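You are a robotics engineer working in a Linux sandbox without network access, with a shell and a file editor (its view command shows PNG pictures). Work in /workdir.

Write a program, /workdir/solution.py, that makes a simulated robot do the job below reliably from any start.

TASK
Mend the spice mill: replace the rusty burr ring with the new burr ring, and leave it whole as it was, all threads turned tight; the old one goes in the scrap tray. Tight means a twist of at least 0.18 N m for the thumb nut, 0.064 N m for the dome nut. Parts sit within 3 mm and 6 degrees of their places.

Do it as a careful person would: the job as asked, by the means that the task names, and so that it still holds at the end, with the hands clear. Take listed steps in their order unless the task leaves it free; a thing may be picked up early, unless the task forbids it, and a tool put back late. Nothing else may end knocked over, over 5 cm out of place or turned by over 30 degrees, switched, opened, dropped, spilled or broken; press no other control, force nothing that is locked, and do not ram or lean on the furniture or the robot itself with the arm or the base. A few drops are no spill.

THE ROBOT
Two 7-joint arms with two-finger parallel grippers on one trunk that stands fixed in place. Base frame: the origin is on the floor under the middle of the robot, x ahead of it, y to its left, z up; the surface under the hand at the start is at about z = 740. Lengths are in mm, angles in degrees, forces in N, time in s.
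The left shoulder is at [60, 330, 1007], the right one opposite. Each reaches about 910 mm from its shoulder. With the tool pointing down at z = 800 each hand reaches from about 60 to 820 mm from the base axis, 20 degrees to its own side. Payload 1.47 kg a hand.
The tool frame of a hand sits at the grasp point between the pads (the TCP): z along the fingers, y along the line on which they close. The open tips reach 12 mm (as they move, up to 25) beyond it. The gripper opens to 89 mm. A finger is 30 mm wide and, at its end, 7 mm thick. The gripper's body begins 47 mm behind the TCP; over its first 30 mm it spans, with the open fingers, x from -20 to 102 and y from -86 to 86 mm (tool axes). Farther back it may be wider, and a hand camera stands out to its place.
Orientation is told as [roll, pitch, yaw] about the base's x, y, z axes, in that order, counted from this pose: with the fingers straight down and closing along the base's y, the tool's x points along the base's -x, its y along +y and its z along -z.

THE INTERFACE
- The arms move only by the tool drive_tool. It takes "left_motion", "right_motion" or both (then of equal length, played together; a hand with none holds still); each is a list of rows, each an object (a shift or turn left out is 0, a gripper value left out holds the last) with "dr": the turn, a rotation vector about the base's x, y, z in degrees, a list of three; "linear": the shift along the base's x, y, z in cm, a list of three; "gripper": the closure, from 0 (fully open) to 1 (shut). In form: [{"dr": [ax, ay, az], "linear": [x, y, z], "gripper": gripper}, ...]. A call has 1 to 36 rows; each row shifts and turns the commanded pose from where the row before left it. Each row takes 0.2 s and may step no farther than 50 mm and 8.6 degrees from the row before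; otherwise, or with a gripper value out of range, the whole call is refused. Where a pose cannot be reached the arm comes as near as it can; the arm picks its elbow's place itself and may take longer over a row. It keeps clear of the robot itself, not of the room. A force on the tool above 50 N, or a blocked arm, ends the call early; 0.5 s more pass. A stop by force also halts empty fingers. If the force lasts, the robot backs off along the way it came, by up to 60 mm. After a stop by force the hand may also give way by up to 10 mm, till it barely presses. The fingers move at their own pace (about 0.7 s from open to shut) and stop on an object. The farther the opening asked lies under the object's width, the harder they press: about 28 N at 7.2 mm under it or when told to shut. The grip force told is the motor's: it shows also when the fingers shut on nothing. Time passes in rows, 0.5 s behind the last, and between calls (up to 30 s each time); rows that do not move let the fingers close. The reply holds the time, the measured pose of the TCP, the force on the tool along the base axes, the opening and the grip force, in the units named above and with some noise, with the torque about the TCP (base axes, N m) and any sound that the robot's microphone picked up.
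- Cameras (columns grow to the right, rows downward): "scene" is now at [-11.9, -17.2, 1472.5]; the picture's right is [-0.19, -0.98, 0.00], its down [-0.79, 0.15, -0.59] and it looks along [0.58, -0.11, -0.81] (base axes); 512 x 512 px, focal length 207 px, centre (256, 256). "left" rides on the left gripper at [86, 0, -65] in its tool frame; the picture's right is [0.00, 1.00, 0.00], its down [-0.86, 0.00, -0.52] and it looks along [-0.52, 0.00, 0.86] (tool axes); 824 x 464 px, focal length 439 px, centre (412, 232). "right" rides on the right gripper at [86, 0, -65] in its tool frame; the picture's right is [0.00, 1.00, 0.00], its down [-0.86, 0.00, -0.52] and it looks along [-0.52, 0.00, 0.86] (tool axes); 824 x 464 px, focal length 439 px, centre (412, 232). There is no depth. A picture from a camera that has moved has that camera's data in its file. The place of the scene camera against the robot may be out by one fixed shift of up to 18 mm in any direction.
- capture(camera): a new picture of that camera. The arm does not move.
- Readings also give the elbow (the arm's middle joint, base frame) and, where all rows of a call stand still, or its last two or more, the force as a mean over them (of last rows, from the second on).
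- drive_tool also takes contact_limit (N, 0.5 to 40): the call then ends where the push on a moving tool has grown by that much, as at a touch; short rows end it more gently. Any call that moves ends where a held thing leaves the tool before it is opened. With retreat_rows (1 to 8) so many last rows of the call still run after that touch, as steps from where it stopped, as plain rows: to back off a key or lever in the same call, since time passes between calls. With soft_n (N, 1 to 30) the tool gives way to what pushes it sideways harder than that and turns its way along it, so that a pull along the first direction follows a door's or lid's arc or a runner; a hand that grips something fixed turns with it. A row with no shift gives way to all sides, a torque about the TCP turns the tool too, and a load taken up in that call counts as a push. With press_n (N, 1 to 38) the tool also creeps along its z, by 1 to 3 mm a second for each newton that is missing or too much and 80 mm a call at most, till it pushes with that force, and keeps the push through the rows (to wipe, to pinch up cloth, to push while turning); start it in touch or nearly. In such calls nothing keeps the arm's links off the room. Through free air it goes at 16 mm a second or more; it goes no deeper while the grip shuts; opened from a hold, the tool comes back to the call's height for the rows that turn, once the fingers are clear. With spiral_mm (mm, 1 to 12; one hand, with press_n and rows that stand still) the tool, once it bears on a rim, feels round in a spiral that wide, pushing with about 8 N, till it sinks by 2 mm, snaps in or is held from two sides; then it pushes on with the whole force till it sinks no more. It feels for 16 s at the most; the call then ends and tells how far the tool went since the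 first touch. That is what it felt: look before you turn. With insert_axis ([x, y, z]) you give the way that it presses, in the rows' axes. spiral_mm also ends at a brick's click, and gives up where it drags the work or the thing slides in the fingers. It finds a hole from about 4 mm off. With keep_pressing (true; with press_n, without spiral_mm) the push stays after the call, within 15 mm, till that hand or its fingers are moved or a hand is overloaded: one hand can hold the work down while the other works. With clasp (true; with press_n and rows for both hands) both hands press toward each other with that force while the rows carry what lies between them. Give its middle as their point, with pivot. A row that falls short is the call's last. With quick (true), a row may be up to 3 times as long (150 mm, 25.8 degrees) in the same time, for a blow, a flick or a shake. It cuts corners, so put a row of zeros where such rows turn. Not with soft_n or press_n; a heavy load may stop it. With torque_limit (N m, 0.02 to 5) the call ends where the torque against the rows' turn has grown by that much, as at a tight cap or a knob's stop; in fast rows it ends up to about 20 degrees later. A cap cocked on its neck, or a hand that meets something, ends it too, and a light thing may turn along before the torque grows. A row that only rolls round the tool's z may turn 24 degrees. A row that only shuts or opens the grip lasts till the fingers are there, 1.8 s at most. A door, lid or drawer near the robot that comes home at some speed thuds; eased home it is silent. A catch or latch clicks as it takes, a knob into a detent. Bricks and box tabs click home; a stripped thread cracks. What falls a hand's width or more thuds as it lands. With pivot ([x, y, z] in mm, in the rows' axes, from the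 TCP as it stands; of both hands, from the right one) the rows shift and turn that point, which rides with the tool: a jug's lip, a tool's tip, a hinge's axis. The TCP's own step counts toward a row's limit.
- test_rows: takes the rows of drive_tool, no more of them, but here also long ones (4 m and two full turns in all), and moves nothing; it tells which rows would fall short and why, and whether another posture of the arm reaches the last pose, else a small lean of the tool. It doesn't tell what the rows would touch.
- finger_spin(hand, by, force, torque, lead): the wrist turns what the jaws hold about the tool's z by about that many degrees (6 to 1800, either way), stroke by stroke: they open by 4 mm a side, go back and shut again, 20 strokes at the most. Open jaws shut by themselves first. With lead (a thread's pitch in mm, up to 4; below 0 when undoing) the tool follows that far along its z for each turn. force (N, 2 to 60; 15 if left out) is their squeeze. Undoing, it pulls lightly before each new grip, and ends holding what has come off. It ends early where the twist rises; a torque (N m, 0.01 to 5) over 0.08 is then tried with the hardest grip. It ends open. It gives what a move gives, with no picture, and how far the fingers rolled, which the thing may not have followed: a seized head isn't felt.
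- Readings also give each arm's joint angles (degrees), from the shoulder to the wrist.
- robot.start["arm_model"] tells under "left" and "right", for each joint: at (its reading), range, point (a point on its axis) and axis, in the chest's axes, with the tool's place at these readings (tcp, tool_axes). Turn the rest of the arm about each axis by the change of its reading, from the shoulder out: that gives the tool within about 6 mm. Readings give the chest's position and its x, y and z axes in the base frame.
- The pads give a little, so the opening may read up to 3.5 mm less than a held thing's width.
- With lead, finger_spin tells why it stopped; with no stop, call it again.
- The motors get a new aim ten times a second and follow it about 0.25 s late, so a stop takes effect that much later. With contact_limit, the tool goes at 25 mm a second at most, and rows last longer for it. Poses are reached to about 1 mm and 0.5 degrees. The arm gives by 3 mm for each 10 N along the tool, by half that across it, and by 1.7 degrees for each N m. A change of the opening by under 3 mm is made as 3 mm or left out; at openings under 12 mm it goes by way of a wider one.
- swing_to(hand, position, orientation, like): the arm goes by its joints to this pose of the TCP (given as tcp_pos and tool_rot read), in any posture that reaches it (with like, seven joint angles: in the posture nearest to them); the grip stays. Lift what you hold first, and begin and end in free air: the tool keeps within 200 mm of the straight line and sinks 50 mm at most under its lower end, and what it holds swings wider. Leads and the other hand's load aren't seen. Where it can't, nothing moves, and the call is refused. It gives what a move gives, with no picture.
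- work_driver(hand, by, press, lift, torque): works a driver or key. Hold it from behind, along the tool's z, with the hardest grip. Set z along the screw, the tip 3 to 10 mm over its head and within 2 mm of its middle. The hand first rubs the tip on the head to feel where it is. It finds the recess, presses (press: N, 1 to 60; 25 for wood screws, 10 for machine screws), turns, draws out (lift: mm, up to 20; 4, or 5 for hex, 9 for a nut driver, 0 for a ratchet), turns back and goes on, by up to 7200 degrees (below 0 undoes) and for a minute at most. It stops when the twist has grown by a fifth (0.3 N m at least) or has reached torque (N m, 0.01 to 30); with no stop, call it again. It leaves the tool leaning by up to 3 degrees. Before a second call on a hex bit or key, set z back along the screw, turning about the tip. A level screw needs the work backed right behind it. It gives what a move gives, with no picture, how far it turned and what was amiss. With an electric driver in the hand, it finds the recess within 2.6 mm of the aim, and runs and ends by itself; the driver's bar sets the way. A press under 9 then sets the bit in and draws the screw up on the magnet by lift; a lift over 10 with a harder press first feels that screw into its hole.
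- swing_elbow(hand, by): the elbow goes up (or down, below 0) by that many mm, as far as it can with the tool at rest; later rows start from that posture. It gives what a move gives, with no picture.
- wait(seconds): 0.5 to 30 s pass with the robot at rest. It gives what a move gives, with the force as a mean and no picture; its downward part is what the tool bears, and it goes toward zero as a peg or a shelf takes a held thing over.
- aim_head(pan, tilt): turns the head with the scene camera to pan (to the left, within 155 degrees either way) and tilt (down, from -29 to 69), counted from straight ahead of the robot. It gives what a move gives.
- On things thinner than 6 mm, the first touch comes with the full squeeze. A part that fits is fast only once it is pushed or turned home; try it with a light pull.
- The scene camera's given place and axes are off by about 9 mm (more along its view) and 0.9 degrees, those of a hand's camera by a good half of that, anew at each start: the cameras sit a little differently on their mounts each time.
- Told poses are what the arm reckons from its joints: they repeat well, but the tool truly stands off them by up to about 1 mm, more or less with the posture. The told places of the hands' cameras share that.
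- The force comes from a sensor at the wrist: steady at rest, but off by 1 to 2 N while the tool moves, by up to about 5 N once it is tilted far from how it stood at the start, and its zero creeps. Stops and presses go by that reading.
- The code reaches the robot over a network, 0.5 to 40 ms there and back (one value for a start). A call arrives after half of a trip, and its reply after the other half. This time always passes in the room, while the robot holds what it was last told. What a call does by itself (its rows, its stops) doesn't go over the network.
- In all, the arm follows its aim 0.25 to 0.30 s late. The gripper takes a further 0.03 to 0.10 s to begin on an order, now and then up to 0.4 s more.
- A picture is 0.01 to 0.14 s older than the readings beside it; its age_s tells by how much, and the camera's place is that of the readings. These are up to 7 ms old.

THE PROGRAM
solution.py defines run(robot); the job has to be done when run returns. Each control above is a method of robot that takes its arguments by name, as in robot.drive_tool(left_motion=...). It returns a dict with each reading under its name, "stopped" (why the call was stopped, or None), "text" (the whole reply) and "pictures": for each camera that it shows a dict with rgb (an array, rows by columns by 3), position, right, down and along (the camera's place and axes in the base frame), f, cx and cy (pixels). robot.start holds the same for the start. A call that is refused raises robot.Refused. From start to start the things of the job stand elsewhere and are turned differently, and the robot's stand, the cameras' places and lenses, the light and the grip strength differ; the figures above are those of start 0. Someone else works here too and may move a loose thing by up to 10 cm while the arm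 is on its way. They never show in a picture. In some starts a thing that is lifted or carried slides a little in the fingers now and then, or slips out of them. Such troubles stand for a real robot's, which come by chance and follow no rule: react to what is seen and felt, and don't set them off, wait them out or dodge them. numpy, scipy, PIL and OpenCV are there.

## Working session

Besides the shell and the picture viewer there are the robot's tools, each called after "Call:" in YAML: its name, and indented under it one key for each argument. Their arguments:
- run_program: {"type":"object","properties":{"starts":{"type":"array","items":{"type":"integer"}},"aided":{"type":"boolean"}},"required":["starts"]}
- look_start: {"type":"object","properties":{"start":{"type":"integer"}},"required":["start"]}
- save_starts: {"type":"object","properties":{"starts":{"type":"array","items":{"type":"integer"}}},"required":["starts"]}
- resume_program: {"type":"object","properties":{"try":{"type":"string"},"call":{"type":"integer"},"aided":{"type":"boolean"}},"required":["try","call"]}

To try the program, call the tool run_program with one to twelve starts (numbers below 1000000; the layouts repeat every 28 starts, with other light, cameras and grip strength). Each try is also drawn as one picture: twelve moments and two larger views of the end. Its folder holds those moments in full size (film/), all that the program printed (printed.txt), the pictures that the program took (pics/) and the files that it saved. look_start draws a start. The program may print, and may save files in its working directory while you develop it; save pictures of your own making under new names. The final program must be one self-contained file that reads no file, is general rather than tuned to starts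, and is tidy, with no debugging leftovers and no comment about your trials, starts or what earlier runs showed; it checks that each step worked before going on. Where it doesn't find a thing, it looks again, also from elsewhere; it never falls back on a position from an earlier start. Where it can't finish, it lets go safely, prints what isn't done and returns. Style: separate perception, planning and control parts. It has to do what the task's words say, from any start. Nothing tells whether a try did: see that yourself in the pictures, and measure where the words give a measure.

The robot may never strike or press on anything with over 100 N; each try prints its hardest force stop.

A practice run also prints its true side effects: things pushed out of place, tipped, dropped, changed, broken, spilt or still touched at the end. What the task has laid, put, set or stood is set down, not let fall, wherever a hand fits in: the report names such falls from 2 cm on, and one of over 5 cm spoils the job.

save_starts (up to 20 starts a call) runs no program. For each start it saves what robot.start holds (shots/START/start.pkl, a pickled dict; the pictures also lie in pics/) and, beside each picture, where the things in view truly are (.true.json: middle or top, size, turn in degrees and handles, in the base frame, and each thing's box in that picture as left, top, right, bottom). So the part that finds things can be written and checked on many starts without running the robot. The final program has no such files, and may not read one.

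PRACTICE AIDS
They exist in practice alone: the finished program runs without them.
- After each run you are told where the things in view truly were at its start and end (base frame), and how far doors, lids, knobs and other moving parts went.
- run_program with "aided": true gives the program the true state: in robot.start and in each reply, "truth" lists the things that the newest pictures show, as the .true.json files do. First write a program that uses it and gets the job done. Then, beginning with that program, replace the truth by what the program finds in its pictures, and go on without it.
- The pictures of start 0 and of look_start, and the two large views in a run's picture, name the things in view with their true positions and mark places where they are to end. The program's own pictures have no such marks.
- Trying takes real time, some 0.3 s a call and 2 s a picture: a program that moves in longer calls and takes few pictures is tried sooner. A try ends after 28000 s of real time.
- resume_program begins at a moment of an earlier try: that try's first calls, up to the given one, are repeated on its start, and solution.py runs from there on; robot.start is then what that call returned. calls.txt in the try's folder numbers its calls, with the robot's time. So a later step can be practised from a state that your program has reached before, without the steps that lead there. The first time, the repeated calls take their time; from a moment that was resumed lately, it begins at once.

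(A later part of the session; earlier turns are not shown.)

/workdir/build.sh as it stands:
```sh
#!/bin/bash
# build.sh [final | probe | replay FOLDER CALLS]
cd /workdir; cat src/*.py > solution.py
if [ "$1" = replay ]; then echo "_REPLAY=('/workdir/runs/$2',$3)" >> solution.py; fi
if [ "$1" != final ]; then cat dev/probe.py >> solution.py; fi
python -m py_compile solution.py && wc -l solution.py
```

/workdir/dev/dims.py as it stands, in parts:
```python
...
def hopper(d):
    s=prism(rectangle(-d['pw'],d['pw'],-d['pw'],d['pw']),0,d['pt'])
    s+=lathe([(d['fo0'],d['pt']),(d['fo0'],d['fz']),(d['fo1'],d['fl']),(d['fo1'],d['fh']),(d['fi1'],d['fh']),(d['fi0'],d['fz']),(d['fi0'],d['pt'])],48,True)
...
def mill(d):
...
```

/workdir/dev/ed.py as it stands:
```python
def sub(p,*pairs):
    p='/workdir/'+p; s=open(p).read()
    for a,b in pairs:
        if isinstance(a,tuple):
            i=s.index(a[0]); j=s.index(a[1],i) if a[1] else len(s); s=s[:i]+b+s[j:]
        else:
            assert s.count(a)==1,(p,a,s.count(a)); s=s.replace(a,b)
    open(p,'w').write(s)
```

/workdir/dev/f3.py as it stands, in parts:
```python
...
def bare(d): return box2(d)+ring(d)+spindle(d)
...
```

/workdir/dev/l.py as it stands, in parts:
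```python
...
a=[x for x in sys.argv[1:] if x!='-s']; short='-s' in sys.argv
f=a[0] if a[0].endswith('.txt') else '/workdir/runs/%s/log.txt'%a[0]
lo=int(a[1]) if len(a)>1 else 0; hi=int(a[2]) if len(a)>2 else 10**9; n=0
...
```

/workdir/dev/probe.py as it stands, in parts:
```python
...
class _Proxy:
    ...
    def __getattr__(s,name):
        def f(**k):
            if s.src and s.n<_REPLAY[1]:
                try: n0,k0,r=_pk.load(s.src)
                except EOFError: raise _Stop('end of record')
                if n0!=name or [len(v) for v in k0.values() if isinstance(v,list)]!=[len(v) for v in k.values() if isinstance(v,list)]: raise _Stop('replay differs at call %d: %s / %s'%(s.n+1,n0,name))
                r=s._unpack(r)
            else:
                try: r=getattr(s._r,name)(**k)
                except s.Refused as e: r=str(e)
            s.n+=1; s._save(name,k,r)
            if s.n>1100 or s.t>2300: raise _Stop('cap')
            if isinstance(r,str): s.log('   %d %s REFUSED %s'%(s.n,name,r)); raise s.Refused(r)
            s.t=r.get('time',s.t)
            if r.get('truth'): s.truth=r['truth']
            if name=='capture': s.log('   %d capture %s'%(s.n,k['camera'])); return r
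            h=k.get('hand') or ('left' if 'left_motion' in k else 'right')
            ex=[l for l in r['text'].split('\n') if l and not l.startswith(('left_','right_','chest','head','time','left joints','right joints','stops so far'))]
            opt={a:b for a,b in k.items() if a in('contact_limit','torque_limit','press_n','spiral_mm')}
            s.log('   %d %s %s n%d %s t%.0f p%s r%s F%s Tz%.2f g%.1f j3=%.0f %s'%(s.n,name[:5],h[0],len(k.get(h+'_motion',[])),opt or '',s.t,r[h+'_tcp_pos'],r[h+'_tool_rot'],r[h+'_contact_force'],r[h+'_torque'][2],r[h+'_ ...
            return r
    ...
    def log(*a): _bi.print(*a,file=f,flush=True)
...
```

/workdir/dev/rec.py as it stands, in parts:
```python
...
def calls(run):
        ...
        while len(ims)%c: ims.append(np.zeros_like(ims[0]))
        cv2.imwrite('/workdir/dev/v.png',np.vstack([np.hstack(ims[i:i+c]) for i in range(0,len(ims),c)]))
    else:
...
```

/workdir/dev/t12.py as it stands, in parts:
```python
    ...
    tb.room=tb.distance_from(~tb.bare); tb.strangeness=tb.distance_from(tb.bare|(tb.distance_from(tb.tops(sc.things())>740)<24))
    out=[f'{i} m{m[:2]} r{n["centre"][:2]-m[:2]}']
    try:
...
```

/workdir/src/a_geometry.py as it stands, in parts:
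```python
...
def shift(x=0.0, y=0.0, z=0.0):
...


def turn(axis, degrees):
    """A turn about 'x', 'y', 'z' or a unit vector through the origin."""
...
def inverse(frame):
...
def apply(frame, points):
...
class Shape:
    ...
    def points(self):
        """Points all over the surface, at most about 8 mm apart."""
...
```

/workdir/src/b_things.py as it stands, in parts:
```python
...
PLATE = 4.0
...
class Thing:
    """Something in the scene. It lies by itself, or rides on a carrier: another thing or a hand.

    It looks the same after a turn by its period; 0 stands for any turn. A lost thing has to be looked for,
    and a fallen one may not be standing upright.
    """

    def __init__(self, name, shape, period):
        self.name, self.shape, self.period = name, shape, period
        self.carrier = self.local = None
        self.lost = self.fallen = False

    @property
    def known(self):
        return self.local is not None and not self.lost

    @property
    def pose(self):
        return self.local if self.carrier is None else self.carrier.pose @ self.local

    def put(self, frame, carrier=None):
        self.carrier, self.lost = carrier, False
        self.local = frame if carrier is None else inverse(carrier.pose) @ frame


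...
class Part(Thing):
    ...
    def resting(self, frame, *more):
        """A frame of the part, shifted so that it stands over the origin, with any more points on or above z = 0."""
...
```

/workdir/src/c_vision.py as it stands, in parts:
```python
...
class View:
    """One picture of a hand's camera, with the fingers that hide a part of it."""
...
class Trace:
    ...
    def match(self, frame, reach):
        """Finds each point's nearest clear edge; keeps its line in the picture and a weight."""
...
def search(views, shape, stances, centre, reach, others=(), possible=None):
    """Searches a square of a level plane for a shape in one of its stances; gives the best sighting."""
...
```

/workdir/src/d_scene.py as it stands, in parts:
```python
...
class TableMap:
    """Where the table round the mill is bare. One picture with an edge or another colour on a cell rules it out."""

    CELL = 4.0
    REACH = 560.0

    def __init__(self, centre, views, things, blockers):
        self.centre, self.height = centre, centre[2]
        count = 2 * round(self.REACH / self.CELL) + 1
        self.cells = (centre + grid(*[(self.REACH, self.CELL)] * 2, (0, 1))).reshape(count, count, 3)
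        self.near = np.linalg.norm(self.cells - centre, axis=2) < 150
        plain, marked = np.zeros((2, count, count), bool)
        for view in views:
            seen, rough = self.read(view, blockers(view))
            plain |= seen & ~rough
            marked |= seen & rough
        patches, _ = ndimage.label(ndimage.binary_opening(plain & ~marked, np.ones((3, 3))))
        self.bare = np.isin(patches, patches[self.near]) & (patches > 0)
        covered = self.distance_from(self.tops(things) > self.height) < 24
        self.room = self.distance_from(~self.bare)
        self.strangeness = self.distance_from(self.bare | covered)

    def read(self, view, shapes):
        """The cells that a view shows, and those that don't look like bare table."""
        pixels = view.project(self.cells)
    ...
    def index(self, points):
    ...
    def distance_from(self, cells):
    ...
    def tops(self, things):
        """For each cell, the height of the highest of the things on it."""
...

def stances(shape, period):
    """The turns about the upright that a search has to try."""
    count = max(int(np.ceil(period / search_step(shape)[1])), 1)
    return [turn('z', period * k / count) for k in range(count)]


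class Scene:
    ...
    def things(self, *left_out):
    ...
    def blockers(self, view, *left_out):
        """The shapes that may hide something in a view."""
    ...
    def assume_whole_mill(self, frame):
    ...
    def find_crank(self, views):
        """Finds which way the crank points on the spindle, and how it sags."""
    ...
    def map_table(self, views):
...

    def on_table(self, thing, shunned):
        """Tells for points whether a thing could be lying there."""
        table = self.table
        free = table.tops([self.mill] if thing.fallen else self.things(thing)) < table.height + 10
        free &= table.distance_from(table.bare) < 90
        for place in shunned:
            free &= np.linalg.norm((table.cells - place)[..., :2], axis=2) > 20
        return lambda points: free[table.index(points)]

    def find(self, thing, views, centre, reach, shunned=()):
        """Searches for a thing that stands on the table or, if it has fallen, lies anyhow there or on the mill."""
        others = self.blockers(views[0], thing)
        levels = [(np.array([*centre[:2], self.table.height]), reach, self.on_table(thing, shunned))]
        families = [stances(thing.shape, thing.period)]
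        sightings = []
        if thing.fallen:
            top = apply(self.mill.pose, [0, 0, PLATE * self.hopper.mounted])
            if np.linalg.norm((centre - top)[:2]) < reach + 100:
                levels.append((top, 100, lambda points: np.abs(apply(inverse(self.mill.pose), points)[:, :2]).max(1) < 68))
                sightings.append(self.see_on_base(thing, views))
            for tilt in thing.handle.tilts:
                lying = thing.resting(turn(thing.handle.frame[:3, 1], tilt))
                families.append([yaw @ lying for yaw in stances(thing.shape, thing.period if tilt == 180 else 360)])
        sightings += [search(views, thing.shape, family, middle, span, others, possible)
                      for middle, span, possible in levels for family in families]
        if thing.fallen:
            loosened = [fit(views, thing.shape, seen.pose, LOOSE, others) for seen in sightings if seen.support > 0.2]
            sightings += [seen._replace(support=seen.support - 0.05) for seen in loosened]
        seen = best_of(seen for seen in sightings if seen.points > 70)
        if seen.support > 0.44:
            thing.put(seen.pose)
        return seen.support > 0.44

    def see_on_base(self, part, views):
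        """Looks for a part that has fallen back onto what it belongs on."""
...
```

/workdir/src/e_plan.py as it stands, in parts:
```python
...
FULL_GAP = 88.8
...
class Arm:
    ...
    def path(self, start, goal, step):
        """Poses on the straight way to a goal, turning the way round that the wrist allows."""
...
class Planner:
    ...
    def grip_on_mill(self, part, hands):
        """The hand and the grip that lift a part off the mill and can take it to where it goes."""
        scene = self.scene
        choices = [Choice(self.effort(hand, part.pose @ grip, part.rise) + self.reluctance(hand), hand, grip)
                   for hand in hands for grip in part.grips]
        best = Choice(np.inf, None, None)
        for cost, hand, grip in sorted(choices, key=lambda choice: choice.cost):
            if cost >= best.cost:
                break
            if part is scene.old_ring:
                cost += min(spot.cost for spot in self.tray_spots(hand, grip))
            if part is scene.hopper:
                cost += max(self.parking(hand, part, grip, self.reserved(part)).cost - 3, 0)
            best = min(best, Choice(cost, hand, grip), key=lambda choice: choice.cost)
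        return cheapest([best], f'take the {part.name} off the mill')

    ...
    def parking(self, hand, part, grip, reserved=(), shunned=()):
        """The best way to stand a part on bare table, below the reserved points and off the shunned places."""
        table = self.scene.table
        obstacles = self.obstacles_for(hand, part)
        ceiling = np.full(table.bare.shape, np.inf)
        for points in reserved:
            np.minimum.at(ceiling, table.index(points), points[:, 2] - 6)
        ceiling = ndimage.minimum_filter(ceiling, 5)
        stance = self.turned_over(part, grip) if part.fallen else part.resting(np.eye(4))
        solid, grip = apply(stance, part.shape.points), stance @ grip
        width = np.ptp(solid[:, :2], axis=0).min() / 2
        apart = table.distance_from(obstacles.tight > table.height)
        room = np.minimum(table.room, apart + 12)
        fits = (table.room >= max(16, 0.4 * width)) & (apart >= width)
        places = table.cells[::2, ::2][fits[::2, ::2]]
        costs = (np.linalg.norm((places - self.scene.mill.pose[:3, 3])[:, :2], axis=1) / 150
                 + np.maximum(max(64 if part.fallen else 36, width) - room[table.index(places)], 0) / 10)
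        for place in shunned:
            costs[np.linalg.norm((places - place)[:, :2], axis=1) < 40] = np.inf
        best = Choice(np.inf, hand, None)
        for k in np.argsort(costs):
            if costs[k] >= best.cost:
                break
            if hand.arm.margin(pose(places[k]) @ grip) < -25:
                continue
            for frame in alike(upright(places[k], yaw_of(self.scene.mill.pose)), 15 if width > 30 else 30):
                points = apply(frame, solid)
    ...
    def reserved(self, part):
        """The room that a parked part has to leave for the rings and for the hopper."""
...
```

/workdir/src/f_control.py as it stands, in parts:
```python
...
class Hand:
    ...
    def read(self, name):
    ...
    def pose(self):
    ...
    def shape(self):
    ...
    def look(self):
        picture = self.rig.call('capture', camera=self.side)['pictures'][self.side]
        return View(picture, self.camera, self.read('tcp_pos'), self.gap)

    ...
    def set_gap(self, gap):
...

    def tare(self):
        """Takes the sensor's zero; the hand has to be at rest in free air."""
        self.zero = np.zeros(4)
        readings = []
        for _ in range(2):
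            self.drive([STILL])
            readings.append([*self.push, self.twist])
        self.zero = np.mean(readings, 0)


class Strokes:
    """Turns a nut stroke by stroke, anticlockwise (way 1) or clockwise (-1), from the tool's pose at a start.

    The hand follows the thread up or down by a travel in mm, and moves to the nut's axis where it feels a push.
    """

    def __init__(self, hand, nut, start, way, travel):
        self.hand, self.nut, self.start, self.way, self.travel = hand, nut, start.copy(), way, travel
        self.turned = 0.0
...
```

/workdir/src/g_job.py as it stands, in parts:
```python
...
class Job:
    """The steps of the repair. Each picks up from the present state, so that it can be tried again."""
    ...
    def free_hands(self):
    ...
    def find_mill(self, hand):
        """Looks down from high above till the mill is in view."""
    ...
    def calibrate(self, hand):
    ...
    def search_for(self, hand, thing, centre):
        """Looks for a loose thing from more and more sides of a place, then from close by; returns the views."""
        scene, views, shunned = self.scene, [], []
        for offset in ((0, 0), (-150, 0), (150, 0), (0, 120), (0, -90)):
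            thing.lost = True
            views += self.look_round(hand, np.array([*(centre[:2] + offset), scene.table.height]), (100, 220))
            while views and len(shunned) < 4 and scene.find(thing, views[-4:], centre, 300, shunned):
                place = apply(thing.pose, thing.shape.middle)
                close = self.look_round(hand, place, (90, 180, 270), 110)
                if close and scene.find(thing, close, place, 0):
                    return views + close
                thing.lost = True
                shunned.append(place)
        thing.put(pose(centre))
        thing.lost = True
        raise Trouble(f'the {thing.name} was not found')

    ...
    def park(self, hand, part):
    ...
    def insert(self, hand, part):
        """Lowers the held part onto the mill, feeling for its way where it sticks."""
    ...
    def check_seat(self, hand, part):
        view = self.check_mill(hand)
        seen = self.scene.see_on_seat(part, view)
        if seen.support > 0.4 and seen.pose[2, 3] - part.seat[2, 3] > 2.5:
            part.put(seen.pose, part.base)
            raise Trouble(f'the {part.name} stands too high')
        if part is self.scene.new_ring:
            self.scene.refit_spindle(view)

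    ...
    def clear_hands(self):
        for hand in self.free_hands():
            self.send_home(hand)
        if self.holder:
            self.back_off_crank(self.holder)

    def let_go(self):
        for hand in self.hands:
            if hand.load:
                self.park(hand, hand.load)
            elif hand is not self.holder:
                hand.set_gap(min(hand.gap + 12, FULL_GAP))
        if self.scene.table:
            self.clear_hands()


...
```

```bash
cd /workdir; W=170 dev/ll 020_start116 1372 1400 | grep -v "look_round\|send_home" | cut -c1-150; python dev/rec.py 020_start116 truth thumb 1374 1375 1376 1377 1380 1390 1398; W=170 dev/ll 020_start112 424 427;  python dev/rec.py 020_start112 truth thumb 424 425 426 427 430; W=170 dev/ll 020_start128 5111 5116
```

```text
 1372 n3 t1778 p[711.9 100.4 814.2] r[0 25 91.3] F[-0.6 -0.1 -0.9] Tz0.04 g23.9
 1373 n2 t1779 p[718.2 99.5 813.3] r[-0.1 25 89.9] F[-0.6 0 -0.9] Tz0.04 g23.9
 1374 n2 {cl: 10} t1780 p[719.2 99.4 814.1] r[-0.1 25 89.9] F[-0.5 0 -0.7] Tz0.04 g23.9
 1375 capture left
 * fit_among -> seen([719.2 97.9 782.8] yaw -60.4 tilt 0.5 sup 0.71/156) 0.1s
 * refit_held thumb nut ->  ERR [0.1 0.9 -2.2] ty -24 tilt 0 0.1s
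== set_down left [719.1 99.7 767.1] yaw 90 tilt 25
 1376 n2 t1781 p[718.8 99.1 797.5] r[-0.3 24.6 89.9] F[-0.4 -0.1 -0.5] Tz0.04 g13.6 row 2 : the held thing left the tool; 
PRINT Trying to put on the thumb nut: the thumb nut slipped out of the fingers.
== put_on thumb nut
== recover thumb nut
== search_for left thumb nut .
 1377 n7 t1783 p[717.9 98.8 989.9] r[-0.3 24.5 89.9] F[-0.5 -0.1 -0.5] Tz0.04 g16.4 heard: thud thud
 1378 n1 t1784 p[718.7 99.1 989.2] r[-0.3 24.5 89.8] F[-0.6 -0.1 -0.5] Tz0.05 g88.7
 1379 n6 t1786 p[715.9 99.1 990.1] r[-9.5 1.7 80.3] F[-0.5 -0.1 -0.4] Tz0.01 g88.7
 1380 n2 {cl: 10} t1787 p[716.1 99.1 990.6] r[-9.5 1.7 80.3] F[-0.5 0 -0.5] Tz0.01 g88.7
 1381 capture left
 1382 n20 t1792 p[715.8 98.7 989.9] r[6.3 7.2 -159.1] F[-0.5 0 -0.6] Tz0.02 g88.7
 1383 n2 {cl: 10} t1792 p[715.8 98.6 988.8] r[6.3 7.2 -159.2] F[-0.4 0.1 -0.5] Tz0.01 g88.7
 1384 capture left
 * search -> seen([963.9 209.5 739.7] yaw 0.3 tilt 0 sup 0.42/60) 0.7s
 * search -> seen([977.2 202 752.9] yaw -238.2 tilt 90 sup 0.51/66) 12.5s
 * search -> seen([959.3 215.9 753.7] yaw -0.5 tilt 180 sup 0.41/86) 0.9s
 * search -> seen([588 -1.4 825.9] yaw -0.3 tilt 0 sup 0.39/83) 0.3s
 * search -> seen([657.3 35.6 839.1] yaw -257.1 tilt 90 sup 0.37/239) 1.5s
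 * search -> seen([586.8 -78.6 839.9] yaw -0.2 tilt 180 sup 0.45/9) 0.3s
 * find thumb nut -> False ERR [117.8 177.8 -59.8] ty -4 tilt 0 16.5s
 1385 n21 t1814 p[568.2 98.6 988.8] r[-0.1 -0.1 75.3] F[-0.4 0.2 -0.6] Tz0.02 g88.7
 1386 n2 {cl: 10} t1815 p[569.3 98.2 989.3] r[-0.1 -0.1 75.4] F[-0.3 -0.1 -0.6] Tz0.02 g88.7
 1387 capture left
 1388 n20 t1819 p[569.1 97.5 989.6] r[0 0 -164.5] F[-0.6 0.1 -0.9] Tz0.01 g88.7
 1389 capture left
 * search -> seen([557.2 -245.3 739.7] yaw 0.2 tilt 0 sup 0.39/45) 1.6s
 * search -> seen([863.1 208 752.9] yaw -61 tilt 90 sup 0.45/125) 23.9s
 * search -> seen([584.1 -231.6 753.7] yaw -0.6 tilt 180 sup 0.44/35) 1.9s
 * search -> seen([600.7 -79.6 825.9] yaw 2.6 tilt 0 sup 0.71/71) 0.8s
 * search -> seen([621.8 -102.5 839.1] yaw 72 tilt 90 sup 0.47/29) 3.4s
 * search -> seen([599.4 -83.3 839.9] yaw 1.1 tilt 180 sup 0.46/79) 0.9s
 * find thumb nut -> True ERR [-0.3 0.4 -0.1] ty -4 tilt 0 32.8s
 1390 n23 t1854 p[599.6 -78.1 989.9] r[-2.3 -0.2 53] F[-0.5 0.2 -0.7] Tz0.01 g88.7
 1391 n11 {cl: 10} t1857 p[601 -79.2 942.6] r[-2.3 -0.2 53.1] F[-0.5 0.2 -0.4] Tz0.01 g88.7
 1392 capture left
 1393 n15 t1861 p[601.2 -79 942.6] r[0 2.4 142.8] F[-0.4 0.2 -0.7] Tz0.02 g88.7
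 1394 n2 {cl: 10} t1862 p[599.6 -79.6 943.4] r[0 2.4 142.7] F[-0.5 0.1 -0.6] Tz0.01 g88.7
 1395 capture left
 1396 n15 t1865 p[599.5 -79.5 943.6] r[2.4 -0.2 -127.1] F[-0.4 0.1 -0.7] Tz0.02 g88.7
 1397 n2 {cl: 10} t1866 p[600 -78.7 942.7] r[2.4 -0.2 -127.2] F[-0.3 0.1 -0.6] Tz0.01 g88.7
 1398 capture left
 * search -> seen([585 -94.8 739.7] yaw 2.4 tilt 0 sup 0.33/134) 0.3s
 * search -> seen([587.2 -33.4 752.9] yaw -186.1 tilt 90 sup 0.37/85) 1.1s
 * search -> seen([580.2 -101.7 753.7] yaw 1.2 tilt 180 sup 0.28/254) 0.3s
 * search -> seen([601 -79.4 825.9] yaw 2.8 tilt 0 sup 0.76/340) 0.7s
 * search -> seen([594.7 -85.8 839.1] yaw 47.2 tilt 90 sup 0.33/292) 3.8s
 * search -> seen([599.5 -81.4 839.9] yaw 0.8 tilt 180 sup 0.42/330) 0.7s
 * find thumb nut -> True ERR [-0 0.6 -0.1] ty -4 tilt 0 7.1s
== fetch thumb nut
PRINT Trying to put on the thumb nut: found no way to take up the thumb nut.
== put_on thumb nut
== recover thumb nut
== fetch thumb nut
PRINT Trying to put on the thumb nut: found no way to take up the thumb nut.
== let_go
 1399 R n1 t1874 p[329.6 -420.6 1099.6] r[0.2 0 -78.4] F[1.1 -0.5 0.5] Tz0.03 g47.7
== clear_hands
 1400 n6 t1876 p[597.8 -77 1100.2] r[11.2 -0.3 -127.2] F[-0.4 0.2 -0.4] Tz0.01 g88.7
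1374 [('thumb nut', [719.0, 97.0, 792.0], -24.0, 0), ('thumb nut', [601.0, -80.0, 833.0], -4.0, 0)]
1375 [('thumb nut', [719.0, 97.0, 792.0], -24.0, 0), ('thumb nut', [601.0, -80.0, 833.0], -4.0, 0)]
1376 [('thumb nut', [721.0, 214.0, 236.0], -72.0, 89), ('thumb nut', [601.0, -80.0, 833.0], -4.0, 0)]
1377 []
1380 []
1390 []
1398 []
 424 n5 t670 p[503.6 -81.2 860.6] r[-0.2 0.2 85] F[-0.3 0.7 1] Tz-0.01 g24.9
 425 n7 {cl: 3.5} t672 p[503.6 -81.4 868] r[-0.2 0.2 84.9] F[0.4 0.5 0.2] Tz-0.01 g24.9
 426 n8 {cl: 20} t674 p[503.9 -81.6 885.9] r[-0.3 0.2 84.9] F[0.2 0.4 0.6] Tz-0.01 g15.9 row 7 : the held thing left the tool; 
PRINT Trying to take off the thumb nut: the thumb nut slipped out of the fingers.
== take_off thumb nut
== recover thumb nut
== send_home right
== search_for left thumb nut .
== look_round left  .
 427 n4 t675 p[504.2 -81.4 990.8] r[-0.3 0.3 84.9] F[0.4 0.3 0.7] Tz0.00 g15.9
424 [('thumb nut', [427.0, 98.0, 747.0], -36.0, 0), ('thumb nut', [503.0, -82.0, 839.0], 24.0, 0)]
425 [('thumb nut', [427.0, 98.0, 747.0], -36.0, 0), ('thumb nut', [503.0, -82.0, 847.0], 24.0, 0)]
426 [('thumb nut', [427.0, 98.0, 747.0], -36.0, 0), ('thumb nut', [503.0, -82.0, 839.0], 22.0, 0)]
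427 [('thumb nut', [427.0, 98.0, 747.0], -36.0, 0), ('thumb nut', [503.0, -82.0, 839.0], 22.0, 0)]
430 [('thumb nut', [427.0, 98.0, 747.0], -36.0, 0), ('thumb nut', [503.0, -82.0, 839.0], 22.0, 0)]
 5111 n1 t4651 p[755 224.2 851.4] r[-0.1 0.3 -164.4] F[0.4 -0.9 1.6] Tz0.01 g25.9
PRINT Trying to put on the thumb nut: the thumb nut does not come tight.
== put_on thumb nut
== recover thumb nut
== free thumb nut
== send_home right
== close_on_mill left thumb nut .
 5112 n3 t4652 p[744.4 222.6 867.5] r[-1 -2.6 -164.8] F[2 -1.3 -12.8] Tz0.05 g25.9 row 3 : the arm was blocked (hand on something outside); 
 5113 n3 t4654 p[745.4 225.9 863.5] r[-1.2 -2.5 -164.1] F[1.3 -0.9 -13.8] Tz0.05 g25.9 row 3 : the arm was blocked; 
 5114 n3 t4656 p[745.6 224.3 867.5] r[-1.3 -2.3 -164.7] F[1.1 -0.5 -13.1] Tz0.01 g25.9 row 3 : the arm was blocked; 
 5115 n3 t4658 p[746.5 225.2 871.1] r[-1.1 -2 -164.2] F[0.9 -0.6 -14.3] Tz0.01 g25.9 row 3 : the arm was blocked; 
PRINT Trying to put on the thumb nut: the left hand did not get where it was sent.
== put_on thumb nut
== recover thumb nut
== free thumb nut
== send_home right
== close_on_mill left thumb nut .
 5116 n3 t4659 p[745.3 223.4 919.4] r[-0.2 0.1 -164.3] F[0.2 -1.1 1.6] Tz-0.02 g15.6 row 3 : the held thing left the tool; 
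```

```bash
cd /workdir; cat > /tmp/p2.py <<'E'
import sys; sys.path.insert(0,'/workdir/dev')
from ed import sub
sub('src/f_control.py',
(("    def tare(self):","class Strokes:"),'''    def tare(self):
        """Takes the sensor's zero from the last readings; the hand has to be at rest in free air."""
        self.zero = np.array([*self.read('contact_force'), self.read('torque')[2]])

    def loosen(self):
        """Opens fingers that are shut on something which the hand doesn't carry."""
        if not self.load and self.read('grip_force') > 8:
            self.set_gap(self.gap + 10)


'''))
sub('src/g_job.py',
('''            try:
                step()
''','''            try:
                for hand in self.free_hands():
                    hand.loosen()
                step()
'''),
('''            if hand.load:
                self.park(hand, hand.load)
            elif hand is not self.holder:
                hand.set_gap(min(hand.gap + 12, FULL_GAP))
''','''            if hand.load:
                self.park(hand, hand.load)
'''))
E
python /tmp/p2.py; cat > dev/rp.py <<'E'
# replays recorded replies offline: job=replay(run) stops after the survey
import sys,pickle,cv2,glob,time,numpy as np
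sys.path.insert(0,'/workdir/dev')
from rec import calls
G={}
exec(''.join(open(f).read() for f in sorted(glob.glob('/workdir/src/*.py'))),G); globals().update(G)
np.set_printoptions(suppress=True,precision=1,linewidth=220)
class End(BaseException): pass
class Fake:
    class Refused(Exception): pass
    def __init__(s,run): s.it=calls(run); s.start=s.un(next(s.it)[3]); s.n=0; s.pics=[]
    def un(s,r):
        r=dict(r); r['pictures']={k:{**p,'rgb':cv2.imdecode(p['rgb'],1)} for k,p in (r.get('pictures') or {}).items()}; return r
    def __getattr__(s,name):
        def f(**k):
            n,n0,k0,r=next(s.it); s.n=n
            if n0!=name: raise End('differs at %d'%n)
            if isinstance(r,str): raise s.Refused(r)
            return s.un(r)
        return f
def views_of(run,last,hand):
    out=[]; st={}
    for n,name,k,r in calls(run):
        if n>last: break
        if isinstance(r,str): continue
        if name=='capture' and k['camera']==hand.side:
            p=r['pictures'][hand.side]; p={**p,'rgb':cv2.imdecode(p['rgb'],1)}
            v=View(p,hand.camera,np.array(st[hand.side+'_tcp_pos']),st[hand.side+'_finger_gap']); v.rgb=p['rgb']; v.n=n; out.append(v)
        else: st.update(r)
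    return out
def surveyed(run):
    """The scene after the survey, from the recorded pictures."""
    last=0
    for l in open('/workdir/runs/%s/log.txt'%run):
        if l.startswith('== take_off'): break
        if l.startswith('   '): last=int(l.split()[0])
    fk=Fake(run); job=Job(fk); sc=job.scene; h=job.hands[0]; V=views_of(run,last,h)
    sc.assume_whole_mill(shift(600,0,822)); assert sc.find_mill(V[0],[600,70]); sc.map_table([])
    assert sc.calibrate(V[1:6]); sc.find_crank(V[1:6]); sc.map_table(V); c=sc.mill.pose[:3,3]
    for t in (sc.tray,sc.new_ring): assert sc.find(t,V,c,300)
    sc.map_table(V); job.V=V
    for x in job.hands: x.rig.readings.update({x.side+'_tcp_pos':x.arm.home[:3,3],x.side+'_tool_rot':Rotation.from_matrix((x.arm.home@turn('y',180))[:3,:3]).as_euler('xyz',degrees=True)}); x.aim=x.pose
    return job
def mont(ims,c):
    while len(ims)%c: ims.append(np.zeros_like(ims[0]))
    cv2.imwrite('/workdir/dev/v.png',np.vstack([np.hstack(ims[i:i+c]) for i in range(0,len(ims),c)]))
E
cat > dev/t14.py <<'E'
from rp import *
ims=[]
for run in sys.argv[1:]:
    job=surveyed(run); sc=job.scene; tb=sc.table
    im=np.zeros(tb.bare.shape+(3,),np.uint8); im[tb.bare]=(70,110,70); tp=tb.tops(sc.things())-740; im[tp>0]=np.clip(100+tp[tp>0],0,255)[:,None]*np.array([1,.6,.4])
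    ims.append(cv2.resize(im[250:55:-1,200:80:-1],None,fx=2,fy=2,interpolation=cv2.INTER_NEAREST))
mont(ims,6)
E
cd dev; time python t14.py 020_start112 020_start114 020_start116 020_start128 020_start131 020_start134
```

```text
real	2m50.825s
user	3m50.961s
sys	0m1.500s
```

View /workdir/dev/v.png

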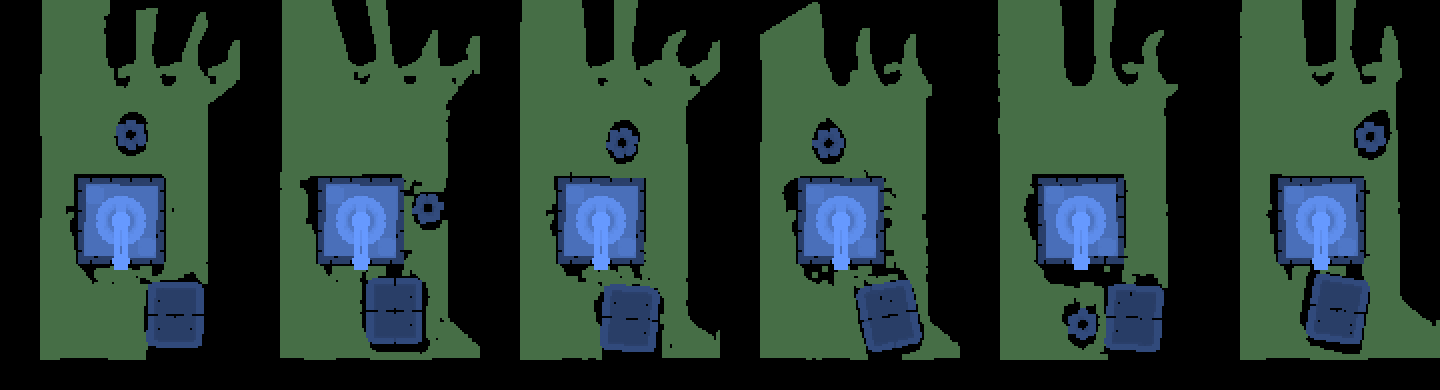

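```bash
cd /workdir; cat > /tmp/p3.py <<'E'
import sys; sys.path.insert(0,'/workdir/dev')
from ed import sub
sub('src/d_scene.py',
('''        self.strangeness = self.distance_from(self.bare | covered)
''','''        self.strangeness = self.distance_from(self.bare | covered)
        hull = cv2.convexHull(np.argwhere(self.bare | self.near & covered)[:, ::-1])
        self.inland = self.distance_from(cv2.fillConvexPoly(np.zeros((count, count), np.uint8), hull, 1) == 0)
'''),
('''    """Where the table round the mill is bare. One picture with an edge or another colour on a cell rules it out."""
''','''    """Where the table round the mill is bare. One picture with an edge or another colour on a cell rules it out.

    For each cell it also tells how far it is from anything not bare (room), from anything bare or known
    (strangeness) and, at the least, from the table's edge (inland).
    """
'''),
(('''    def on_table(self, thing, shunned):''','''        if thing.fallen:
            loosened'''),'''    def on_table(self, thing, shunned):
        """Tells for points whether a thing could be lying there."""
        table = self.table
        free = table.tops([self.mill] if thing.fallen else self.things(thing)) < table.height + 10
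        free &= table.distance_from(table.bare) < 90
        return lambda points: free[table.index(points)] & apart(points, shunned)

    def on_box(self, shunned):
        return lambda points: (np.abs(apply(inverse(self.mill.pose), points)[:, :2]).max(1) < 68) & apart(points, shunned)

    def find(self, thing, views, centre, reach, shunned=()):
        """Searches for a thing that stands on the table or, if it has fallen, lies anyhow there or on the mill."""
        others = self.blockers(views[0], thing)
        shunned = [*shunned, *(other.centre for other in self.things(thing, self.hopper) if other in self.parts
                               and (other.shape is thing.shape or not other.carrier))]
        levels = [(np.array([*centre[:2], self.table.height]), reach, self.on_table(thing, shunned))]
        families = [stances(thing.shape, thing.period)]
        sightings = []
        if thing.fallen:
            top = apply(self.mill.pose, [0, 0, PLATE * self.hopper.mounted])
            if np.linalg.norm((centre - top)[:2]) < reach + 100:
                levels.append((top, 100, self.on_box(shunned)))
                sightings.append(self.see_on_base(thing, views))
            for tilt in thing.handle.tilts:
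                lying = thing.resting(turn(thing.handle.frame[:3, 1], tilt))
                families.append([yaw @ lying for yaw in stances(thing.shape, thing.period if tilt == 180 else 360)])
        sightings += [search(views, thing.shape, family, middle, span, others, possible)
                      for middle, span, possible in levels for family in families]
'''),
('''def stances(shape, period):''','''def apart(points, places):
    """Tells for points whether, as seen from above, they keep off all of some places."""
    offsets = points[:, None, :2] - np.reshape(places, (-1, 3))[:, :2]
    return np.all(np.linalg.norm(offsets, axis=2) > 18, 1)


def stances(shape, period):'''))
sub('src/b_things.py',
('''    def put(self, frame, carrier=None):''','''    @property
    def centre(self):
        return apply(self.pose, self.shape.middle)

    def put(self, frame, carrier=None):'''))
sub('src/g_job.py',("place = apply(thing.pose, thing.shape.middle)","place = thing.centre"))
sub('src/e_plan.py',
('''                 + np.maximum(max(64 if part.fallen else 36, width) - room[table.index(places)], 0) / 10)
''','''                 + np.maximum(max(64 if part.fallen else 36, width) - room[table.index(places)], 0) / 10
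                 + np.maximum(120 - table.inland[table.index(places)], 0) / 35)
'''),
('''        """The best way to stand a part on bare table, below the reserved points and off the shunned places."""''',
'''        """The best way to stand a part on bare table: far from its edge, below reserved points, off shunned places."""'''),
("cost += max(self.parking(hand, part, grip, self.reserved(part)).cost - 3, 0)","cost += max(self.parking(hand, part, grip, self.reserved(part)).cost - 4, 0)"))
sub('dev/t12.py',("    out=[f'{i}","    tb.inland=tb.distance_from(~((rel[...,0]>-262)&(rel[...,0]<450)&(rel[...,1]>foot-25)&(rel[...,1]<153)))\n    out=[f'{i}"))
E
python /tmp/p3.py; grep -n "def search" -A 32 src/c_vision.py | head -70; cd dev; timeout 560 python t12.py | sed 's/ y-\?[0-9]*//g; s/\. / /g; s/\.\]/]/g; s/\[ */[/g; s/  */ /g'
```

```text
234:def search_step(shape):
235-    """The steps, in mm and in degrees, that a search for this shape may take."""
236-    step = float(np.clip(shape.radius / 9, 1.5, 6))
237-    return step, float(np.degrees(2 * step / shape.radius))
238-
239-
240-def fit_among(view, shape, frame, trials, shifts, spread, others, pivot=None):
241-    """Fits a shape where it is expected, unless one of the trial frames at one of the shifts is clearly better."""
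242-    step = np.linalg.norm(shifts[1] - shifts[0])
243-    field = blurred(view.edge_field(), 0.8 * step * view.scale(frame[:3, 3]))
244-    guesses = sweep(view, shape, trials, shifts, field, others)[:3]
245-    expected = fit([view], shape, frame, spread, others, pivot)
246-    best = best_of(fit([view], shape, guess, spread, others, pivot) for _, guess in guesses)
247-    return best if best.support > expected.support + 0.04 else expected
248-
249-
250-def fit_nearby(view, shape, frame, reach, swing, others, spread=LEVEL):
251-    """Finds a shape that may have moved on its level by a reach in mm and a swing in degrees."""
252-    step, turn_step = search_step(shape)
253-    step = min(step, reach / 4)
254-    pivot = pose(frame[:3, 3])
255-    trials = [pivot @ turn('z', yaw) @ inverse(pivot) @ frame for (yaw,) in grid((swing, turn_step))]
256-    return fit_among(view, shape, frame, trials, grid((reach, step), (reach, step), (0, 1)), spread, others, pivot)
257-
258-
259-def fit_in_hand(view, shape, frame, others):
260-    """Finds a held shape that may have slid or swung between the pads."""
261-    pads = view.tool @ PADS
262-    trials = [pads @ turn('y', swing) @ inverse(pads) @ frame for (swing,) in grid((16, 4))]
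263-    shifts = grid((9, 1), (0, 1), (9, 1)) @ pads[:3, :3].T
264-    return fit_among(view, shape, frame, trials, shifts, freedom((3, 0.7, 3), (0.7, 4, 0.7)), others, pads)
265-
266-
--
271:def search(views, shape, stances, centre, reach, others=(), possible=None):
272-    """Searches a square of a level plane for a shape in one of its stances; gives the best sighting."""
273-    step, _ = search_step(shape)
274-    tile = 100.0
275-    shifts = grid((tile / 2, step), (tile / 2, step), (0, 1))
276-    guesses = []
277-    for view in views:
278-        field, found = view.edge_field(others), []
279-        for middle in centre + grid((reach, tile), (reach, tile), (0, 1)):
280-            places = shifts if possible is None else shifts[possible(middle + shifts)]
281-            places = places[view.contains(view.project(middle + places))]
282-            if len(places):
283-                frames = [pose(middle) @ stance for stance in stances]
284-                found += sweep(view, shape, frames, places, blurred(field, step * view.scale(middle)))[:2]
285-        guesses += [guess for _, guess in sorted(found, key=lambda entry: -entry[0])[:4]]
286-
287-    def settle(guess, reaches):
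288-        return fit(views, shape, guess, LEVEL, others, pose(guess[:3, 3]), reaches)
289-
290-    best = best_of(settle(guess, (7, 5, 4, 3, 2, 2)) for guess in guesses)
291-    if best.pose is None:
292-        return best
293-    return best_of(settle(pose(side) @ best.pose, (3, 3, 2, 2)) for side in grid((3, 3), (3, 3), (0, 1)))
294-
295-
296-def calibrate(views, shape, frame, others):
297-    """Finds the camera's error together with the pose of an upright shape that it saw from several sides."""
298-    camera = views[0].camera
299-    traces = [own_trace(view, shape, frame, others) for view in views]
300-    spread = np.concatenate([freedom((8, 8, 15), (1.5, 1.5, 1.5)), freedom((30, 30, 10), (0, 0, 10))])
301-
302-    def misses(change):
303-        camera.error = nudge(change[:6])
0 m[555 -30] r[173 -19]|Wl hold0.6|do l [128 56] c0.4|cr l [-56 -136] c0.0|th l [136 104] c0.2|th l [120 8] c1.4|ho l [-168 24] c0.0|old l c0.2 tray|new l c1.1 L40|5s
1 m[555 20] r[262 15]|Wl hold0.3|do l [128 40] c0.2|cr l [-120 -120] c0.0|th l [128 -8] c1.1|th l [0 -128] c0.2|ho r [168 -104] c0.9|old l c0.6 tray|new l c0.3 L48|11s
2 m[555 170] r[26 -134]|Wl hold0.0|do l [128 104] c0.0|cr l [128 -104] c0.0|th l [-144 32] c0.4|th l [-64 -128] c0.0|ho l [160 0] c0.0|old l c0.8 tray|new l c0.3 L40|5s
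3 m[605 20] r[133 49]|Wl hold0.0|do l [112 120] c0.0|cr l [-152 96] c0.2|th l [-24 -128] c0.2|th l [24 -120] c1.5|ho l [-144 -128] c0.0|old l c0.6 tray|new l c4.6 L14|ledge [-40 40 0] l c0.2 L48|10s
4 m[655 -30] r[157 -42]|Wr hold0.0|do r [72 -136] c0.1|cr r [-8 -136] c0.6|th l [-96 -128] c0.6|th l [-80 120] c0.6|ho r [-176 80] c0.0|old l c0.2 tray|new r c4.5 L29|ledge [-40 40 0] l c0.0 L48|4s
5 m[605 170] r[-143 -14]|Wl hold0.0|do l [112 120] c0.1|cr l [-152 64] c0.3|th l [128 -56] c0.7|th l [-64 -128] c0.0|ho l [152 32] c0.9|old l c0.6 tray|new l c1.2 L40|11s
6 m[605 20] r[216 54]|Wl hold0.0|do l [128 72] c1.1|cr l [-56 -136] c0.0|th l [120 120] c0.2|th l [-80 -120] c0.6|ho l [-168 64] c0.0|old l c0.4 tray|new l c0.2 L40|5s
7 m[605 -30] r[222 -39]|Wl hold0.3|do l [104 120] c0.2|cr l [-72 -128] c0.0|th l [-192 -136] c0.0|th l [-144 -136] c0.6|ho l [-160 88] c0.0|old l c0.4 tray|new r c2.7 L48|6s
8 m[655 170] r[170 -90]|Wl hold0.1|do l [104 120] c1.2|cr l [-72 -128] c0.0|th l [32 -128] c0.4|th l [-160 -144] c0.0|ho l [-160 88] c0.0|old l c0.6 tray|new l c0.2 L40|8s
9 m[555 20] r[127 -101]|Wl hold0.3|do l [80 128] c0.0|cr l [-120 -128] c0.0|th l [0 -128] c0.2|th l [-136 80] c0.2|ho l [160 40] c0.9|old l c1.0 tray|new r c2.8 L40|13s
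10 m[605 170] r[163 -42]|Wl hold0.0|do l [128 40] c1.7|cr l [72 -128] c0.2|th l [-64 -128] c0.0|th l [-8 -128] c0.6|ho l [-168 56] c0.0|old l c0.6 tray|new l c4.0 L14|ledge [-40 40 0] l c0.5 L48|5s
11 m[655 -30] r[138 123]|Wr hold0.0|do r [72 -136] c0.1|cr r [-8 -136] c0.6|th l [40 120] c0.6|th l [-80 120] c0.6|ho r [-176 64] c0.0|old l c0.5 tray|new l c1.6 L40|4s
12 m[605 120] r[156 30]|Wl hold0.0|do l [128 104] c0.1|cr l [-120 -128] c0.0|th l [0 -128] c0.2|th l [120 -40] c0.8|ho l [-152 96] c0.0|old l c0.6 tray|new l c0.6 L40|5s
13 m[555 20] r[191 -68]|Wl hold0.3|do l [128 40] c0.2|cr l [144 -0] c1.6|th l [144 88] c0.0|th l [0 -128] c0.2|ho l [-168 32] c0.0|old l c0.4 tray|new l c0.1 L40|4s
14 m[605 20] r[158 11]|Wl hold0.0|do l [128 88] c0.8|cr l [-72 -128] c0.0|th l [0 -136] c1.2|th l [88 128] c0.0|ho l [-168 80] c0.0|old l c0.3 tray|new l c4.1 L21|ledge [-40 40 0] l c0.2 L48|5s
15 m[505 170] r[212 64]|Wl hold0.0|do l [144 40] c0.3|cr l [72 -128] c0.0|th l [-144 56] c0.7|th l [-64 -128] c0.1|ho l [184 -56] c0.0|old l c1.0 tray|new l c0.2 L40|3s
16 m[705 170] r[155 25]|Wl hold0.3|do l [40 128] c1.6|cr l [-56 -136] c0.0|th l [-80 -120] c0.6|th l [-80 120] c0.6|ho l [-176 48] c0.0|old l c0.3 tray|new l c5.2 L29|ledge [-40 40 0] l c0.0 L48|6s
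17 m[605 120] r[4 152]|Wl hold0.0|do l [128 88] c0.4|cr l [136 32] c0.9|th l [128 -32] c1.0|th l [-64 -128] c0.0|ho l [-168 72] c0.0|old l c0.5 tray|new l c2.1 L40|7s
18 m[655 120] r[-147 -22]|Wl hold0.1|do l [104 120] c0.9|cr l [-56 -136] c0.0|th l [-216 0] c0.2|th l [32 -128] c1.5|ho l [-160 88] c0.0|old l c0.3 tray|new l c0.4 L40|6s
19 m[655 -30] r[-207 -2]|Wr hold0.0|do r [72 -136] c0.1|cr r [-136 24] c0.5|th l [-136 -16] c0.6|th l [-88 -128] c0.6|ho r [-152 112] c0.0|old l c0.1 tray|new l c0.4 L40|5s
20 m[555 20] r[138 -111]|Wl hold0.3|do l [112 120] c0.0|cr l [-120 -128] c0.0|th l [-160 72] c0.3|th l [0 -128] c0.2|ho l [160 32] c1.0|old l c0.6 tray|new l c0.8 L40|10s
21 m[555 120] r[127 -128]|Wl hold0.0|do l [112 120] c0.0|cr l [-144 40] c0.4|th l [160 -64] c0.8|th l [-64 -128] c0.0|ho l [160 32] c0.0|old l c0.7 tray|new l c0.1 L40|7s
22 m[505 70] r[168 -99]|Wl hold0.1|do l [128 96] c0.0|cr l [72 -128] c0.0|th l [-144 64] c0.4|th l [-64 -128] c0.0|ho l [160 8] c0.0|old l c0.8 tray|new l c0.9 L40|5s
23 m[605 120] r[150 2]|Wl hold0.0|do l [128 88] c0.4|cr l [-72 -128] c0.0|th l [-176 -128] c0.0|th l [32 -128] c0.2|ho l [-152 96] c0.0|old l c0.6 tray|new l c4.0 L14|ledge [-40 40 0] l c0.4 L48|5s
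24 m[555 120] r[237 -19]|Wl hold0.0|do l [152 -8] c1.5|cr l [128 -72] c0.3|th l [-120 -128] c0.0|th l [80 -128] c0.0|ho l [160 80] c0.0|old l c0.7 tray|new l c0.1 L40|5s
25 m[555 170] r[155 70]|Wl hold0.0|do l [104 120] c0.0|cr l [-152 48] c0.4|th l [96 -128] c0.0|th l [0 -128] c0.2|ho l [160 -40] c0.2|old l c0.9 tray|new l c0.1 L40|10s
26 m[655 70] r[-6 -125]|Wl hold0.0|do l [104 120] c0.9|cr l [-80 -136] c0.6|th l [-224 -144] c0.0|th l [-48 128] c0.7|ho l [-160 80] c0.0|old l c0.9 tray|new l c0.2 L40|5s
27 m[555 20] r[223 9]|Wl hold0.3|do l [128 40] c0.2|cr l [-72 -128] c0.0|th l [128 -24] c0.7|th l [32 -128] c0.3|ho l [-168 80] c0.0|old l c0.5 tray|new l c0.3 L40|4s
```

```bash
cd /workdir; grep -h "see_on_seat" runs/020_*/log.txt | sed 's/\[ */[/g' | awk '{ $1=""; $2=""; print }' | sed 's/-> seen(//; s/truth.*//; s/  */ /g' | python -c "
import sys,re,collections
d=collections.defaultdict(list)
for l in sys.stdin:
    m=re.match(r' *(.*?) \[(\S+) (\S+) (\S+?) ?\].*sup (\S+)/',l)
    if m: d[m[1]].append('%.1f(%s)'%(float(m[4]),m[5]))
for k,v in d.items(): print(k,' '.join(v))
"; ./build.sh probe
```

```text
new burr ring 810.7(0.72) 811.1(0.68) 811.2(0.63) 811.0(0.68) 811.0(0.72) 809.8(0.74) 811.8(0.72) 810.2(0.70) 811.0(0.76) 811.4(0.65) 811.9(0.64)
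hopper 822.1(0.80) 822.1(0.71) 821.8(0.68) 821.5(0.73) 821.7(0.75) 822.8(0.76) 823.0(0.79) 821.3(0.75) 821.9(0.73) 822.0(0.73) 821.9(0.69)
thumb nut 826.1(0.83) 827.6(0.79) 825.6(0.26) 825.8(0.71) 826.8(0.76) 828.4(0.65) 826.8(0.68) 826.3(0.80) 826.3(0.81) 826.0(0.76) 825.0(0.83) 827.3(0.78) 831.1(0.76) 826.2(0.74) 825.5(0.83) 826.1(0.80) 828.4(0.75) 826.3(0.80) 827.4(0.75) 826.3(0.67)
crank 894.4(0.79) 895.9(0.60) 895.4(0.64) 894.4(0.70) 895.5(0.79) 895.1(0.77) 893.9(0.55)
dome nut 902.1(0.73) 900.8(0.65) 901.2(0.65)
2233 solution.py
```

```bash
cd /workdir; sed -i 's/part.seat\[2, 3\] > 2.5/part.seat[2, 3] > 2.8/' src/g_job.py; ./build.sh probe
```

```text
2233 solution.py
```

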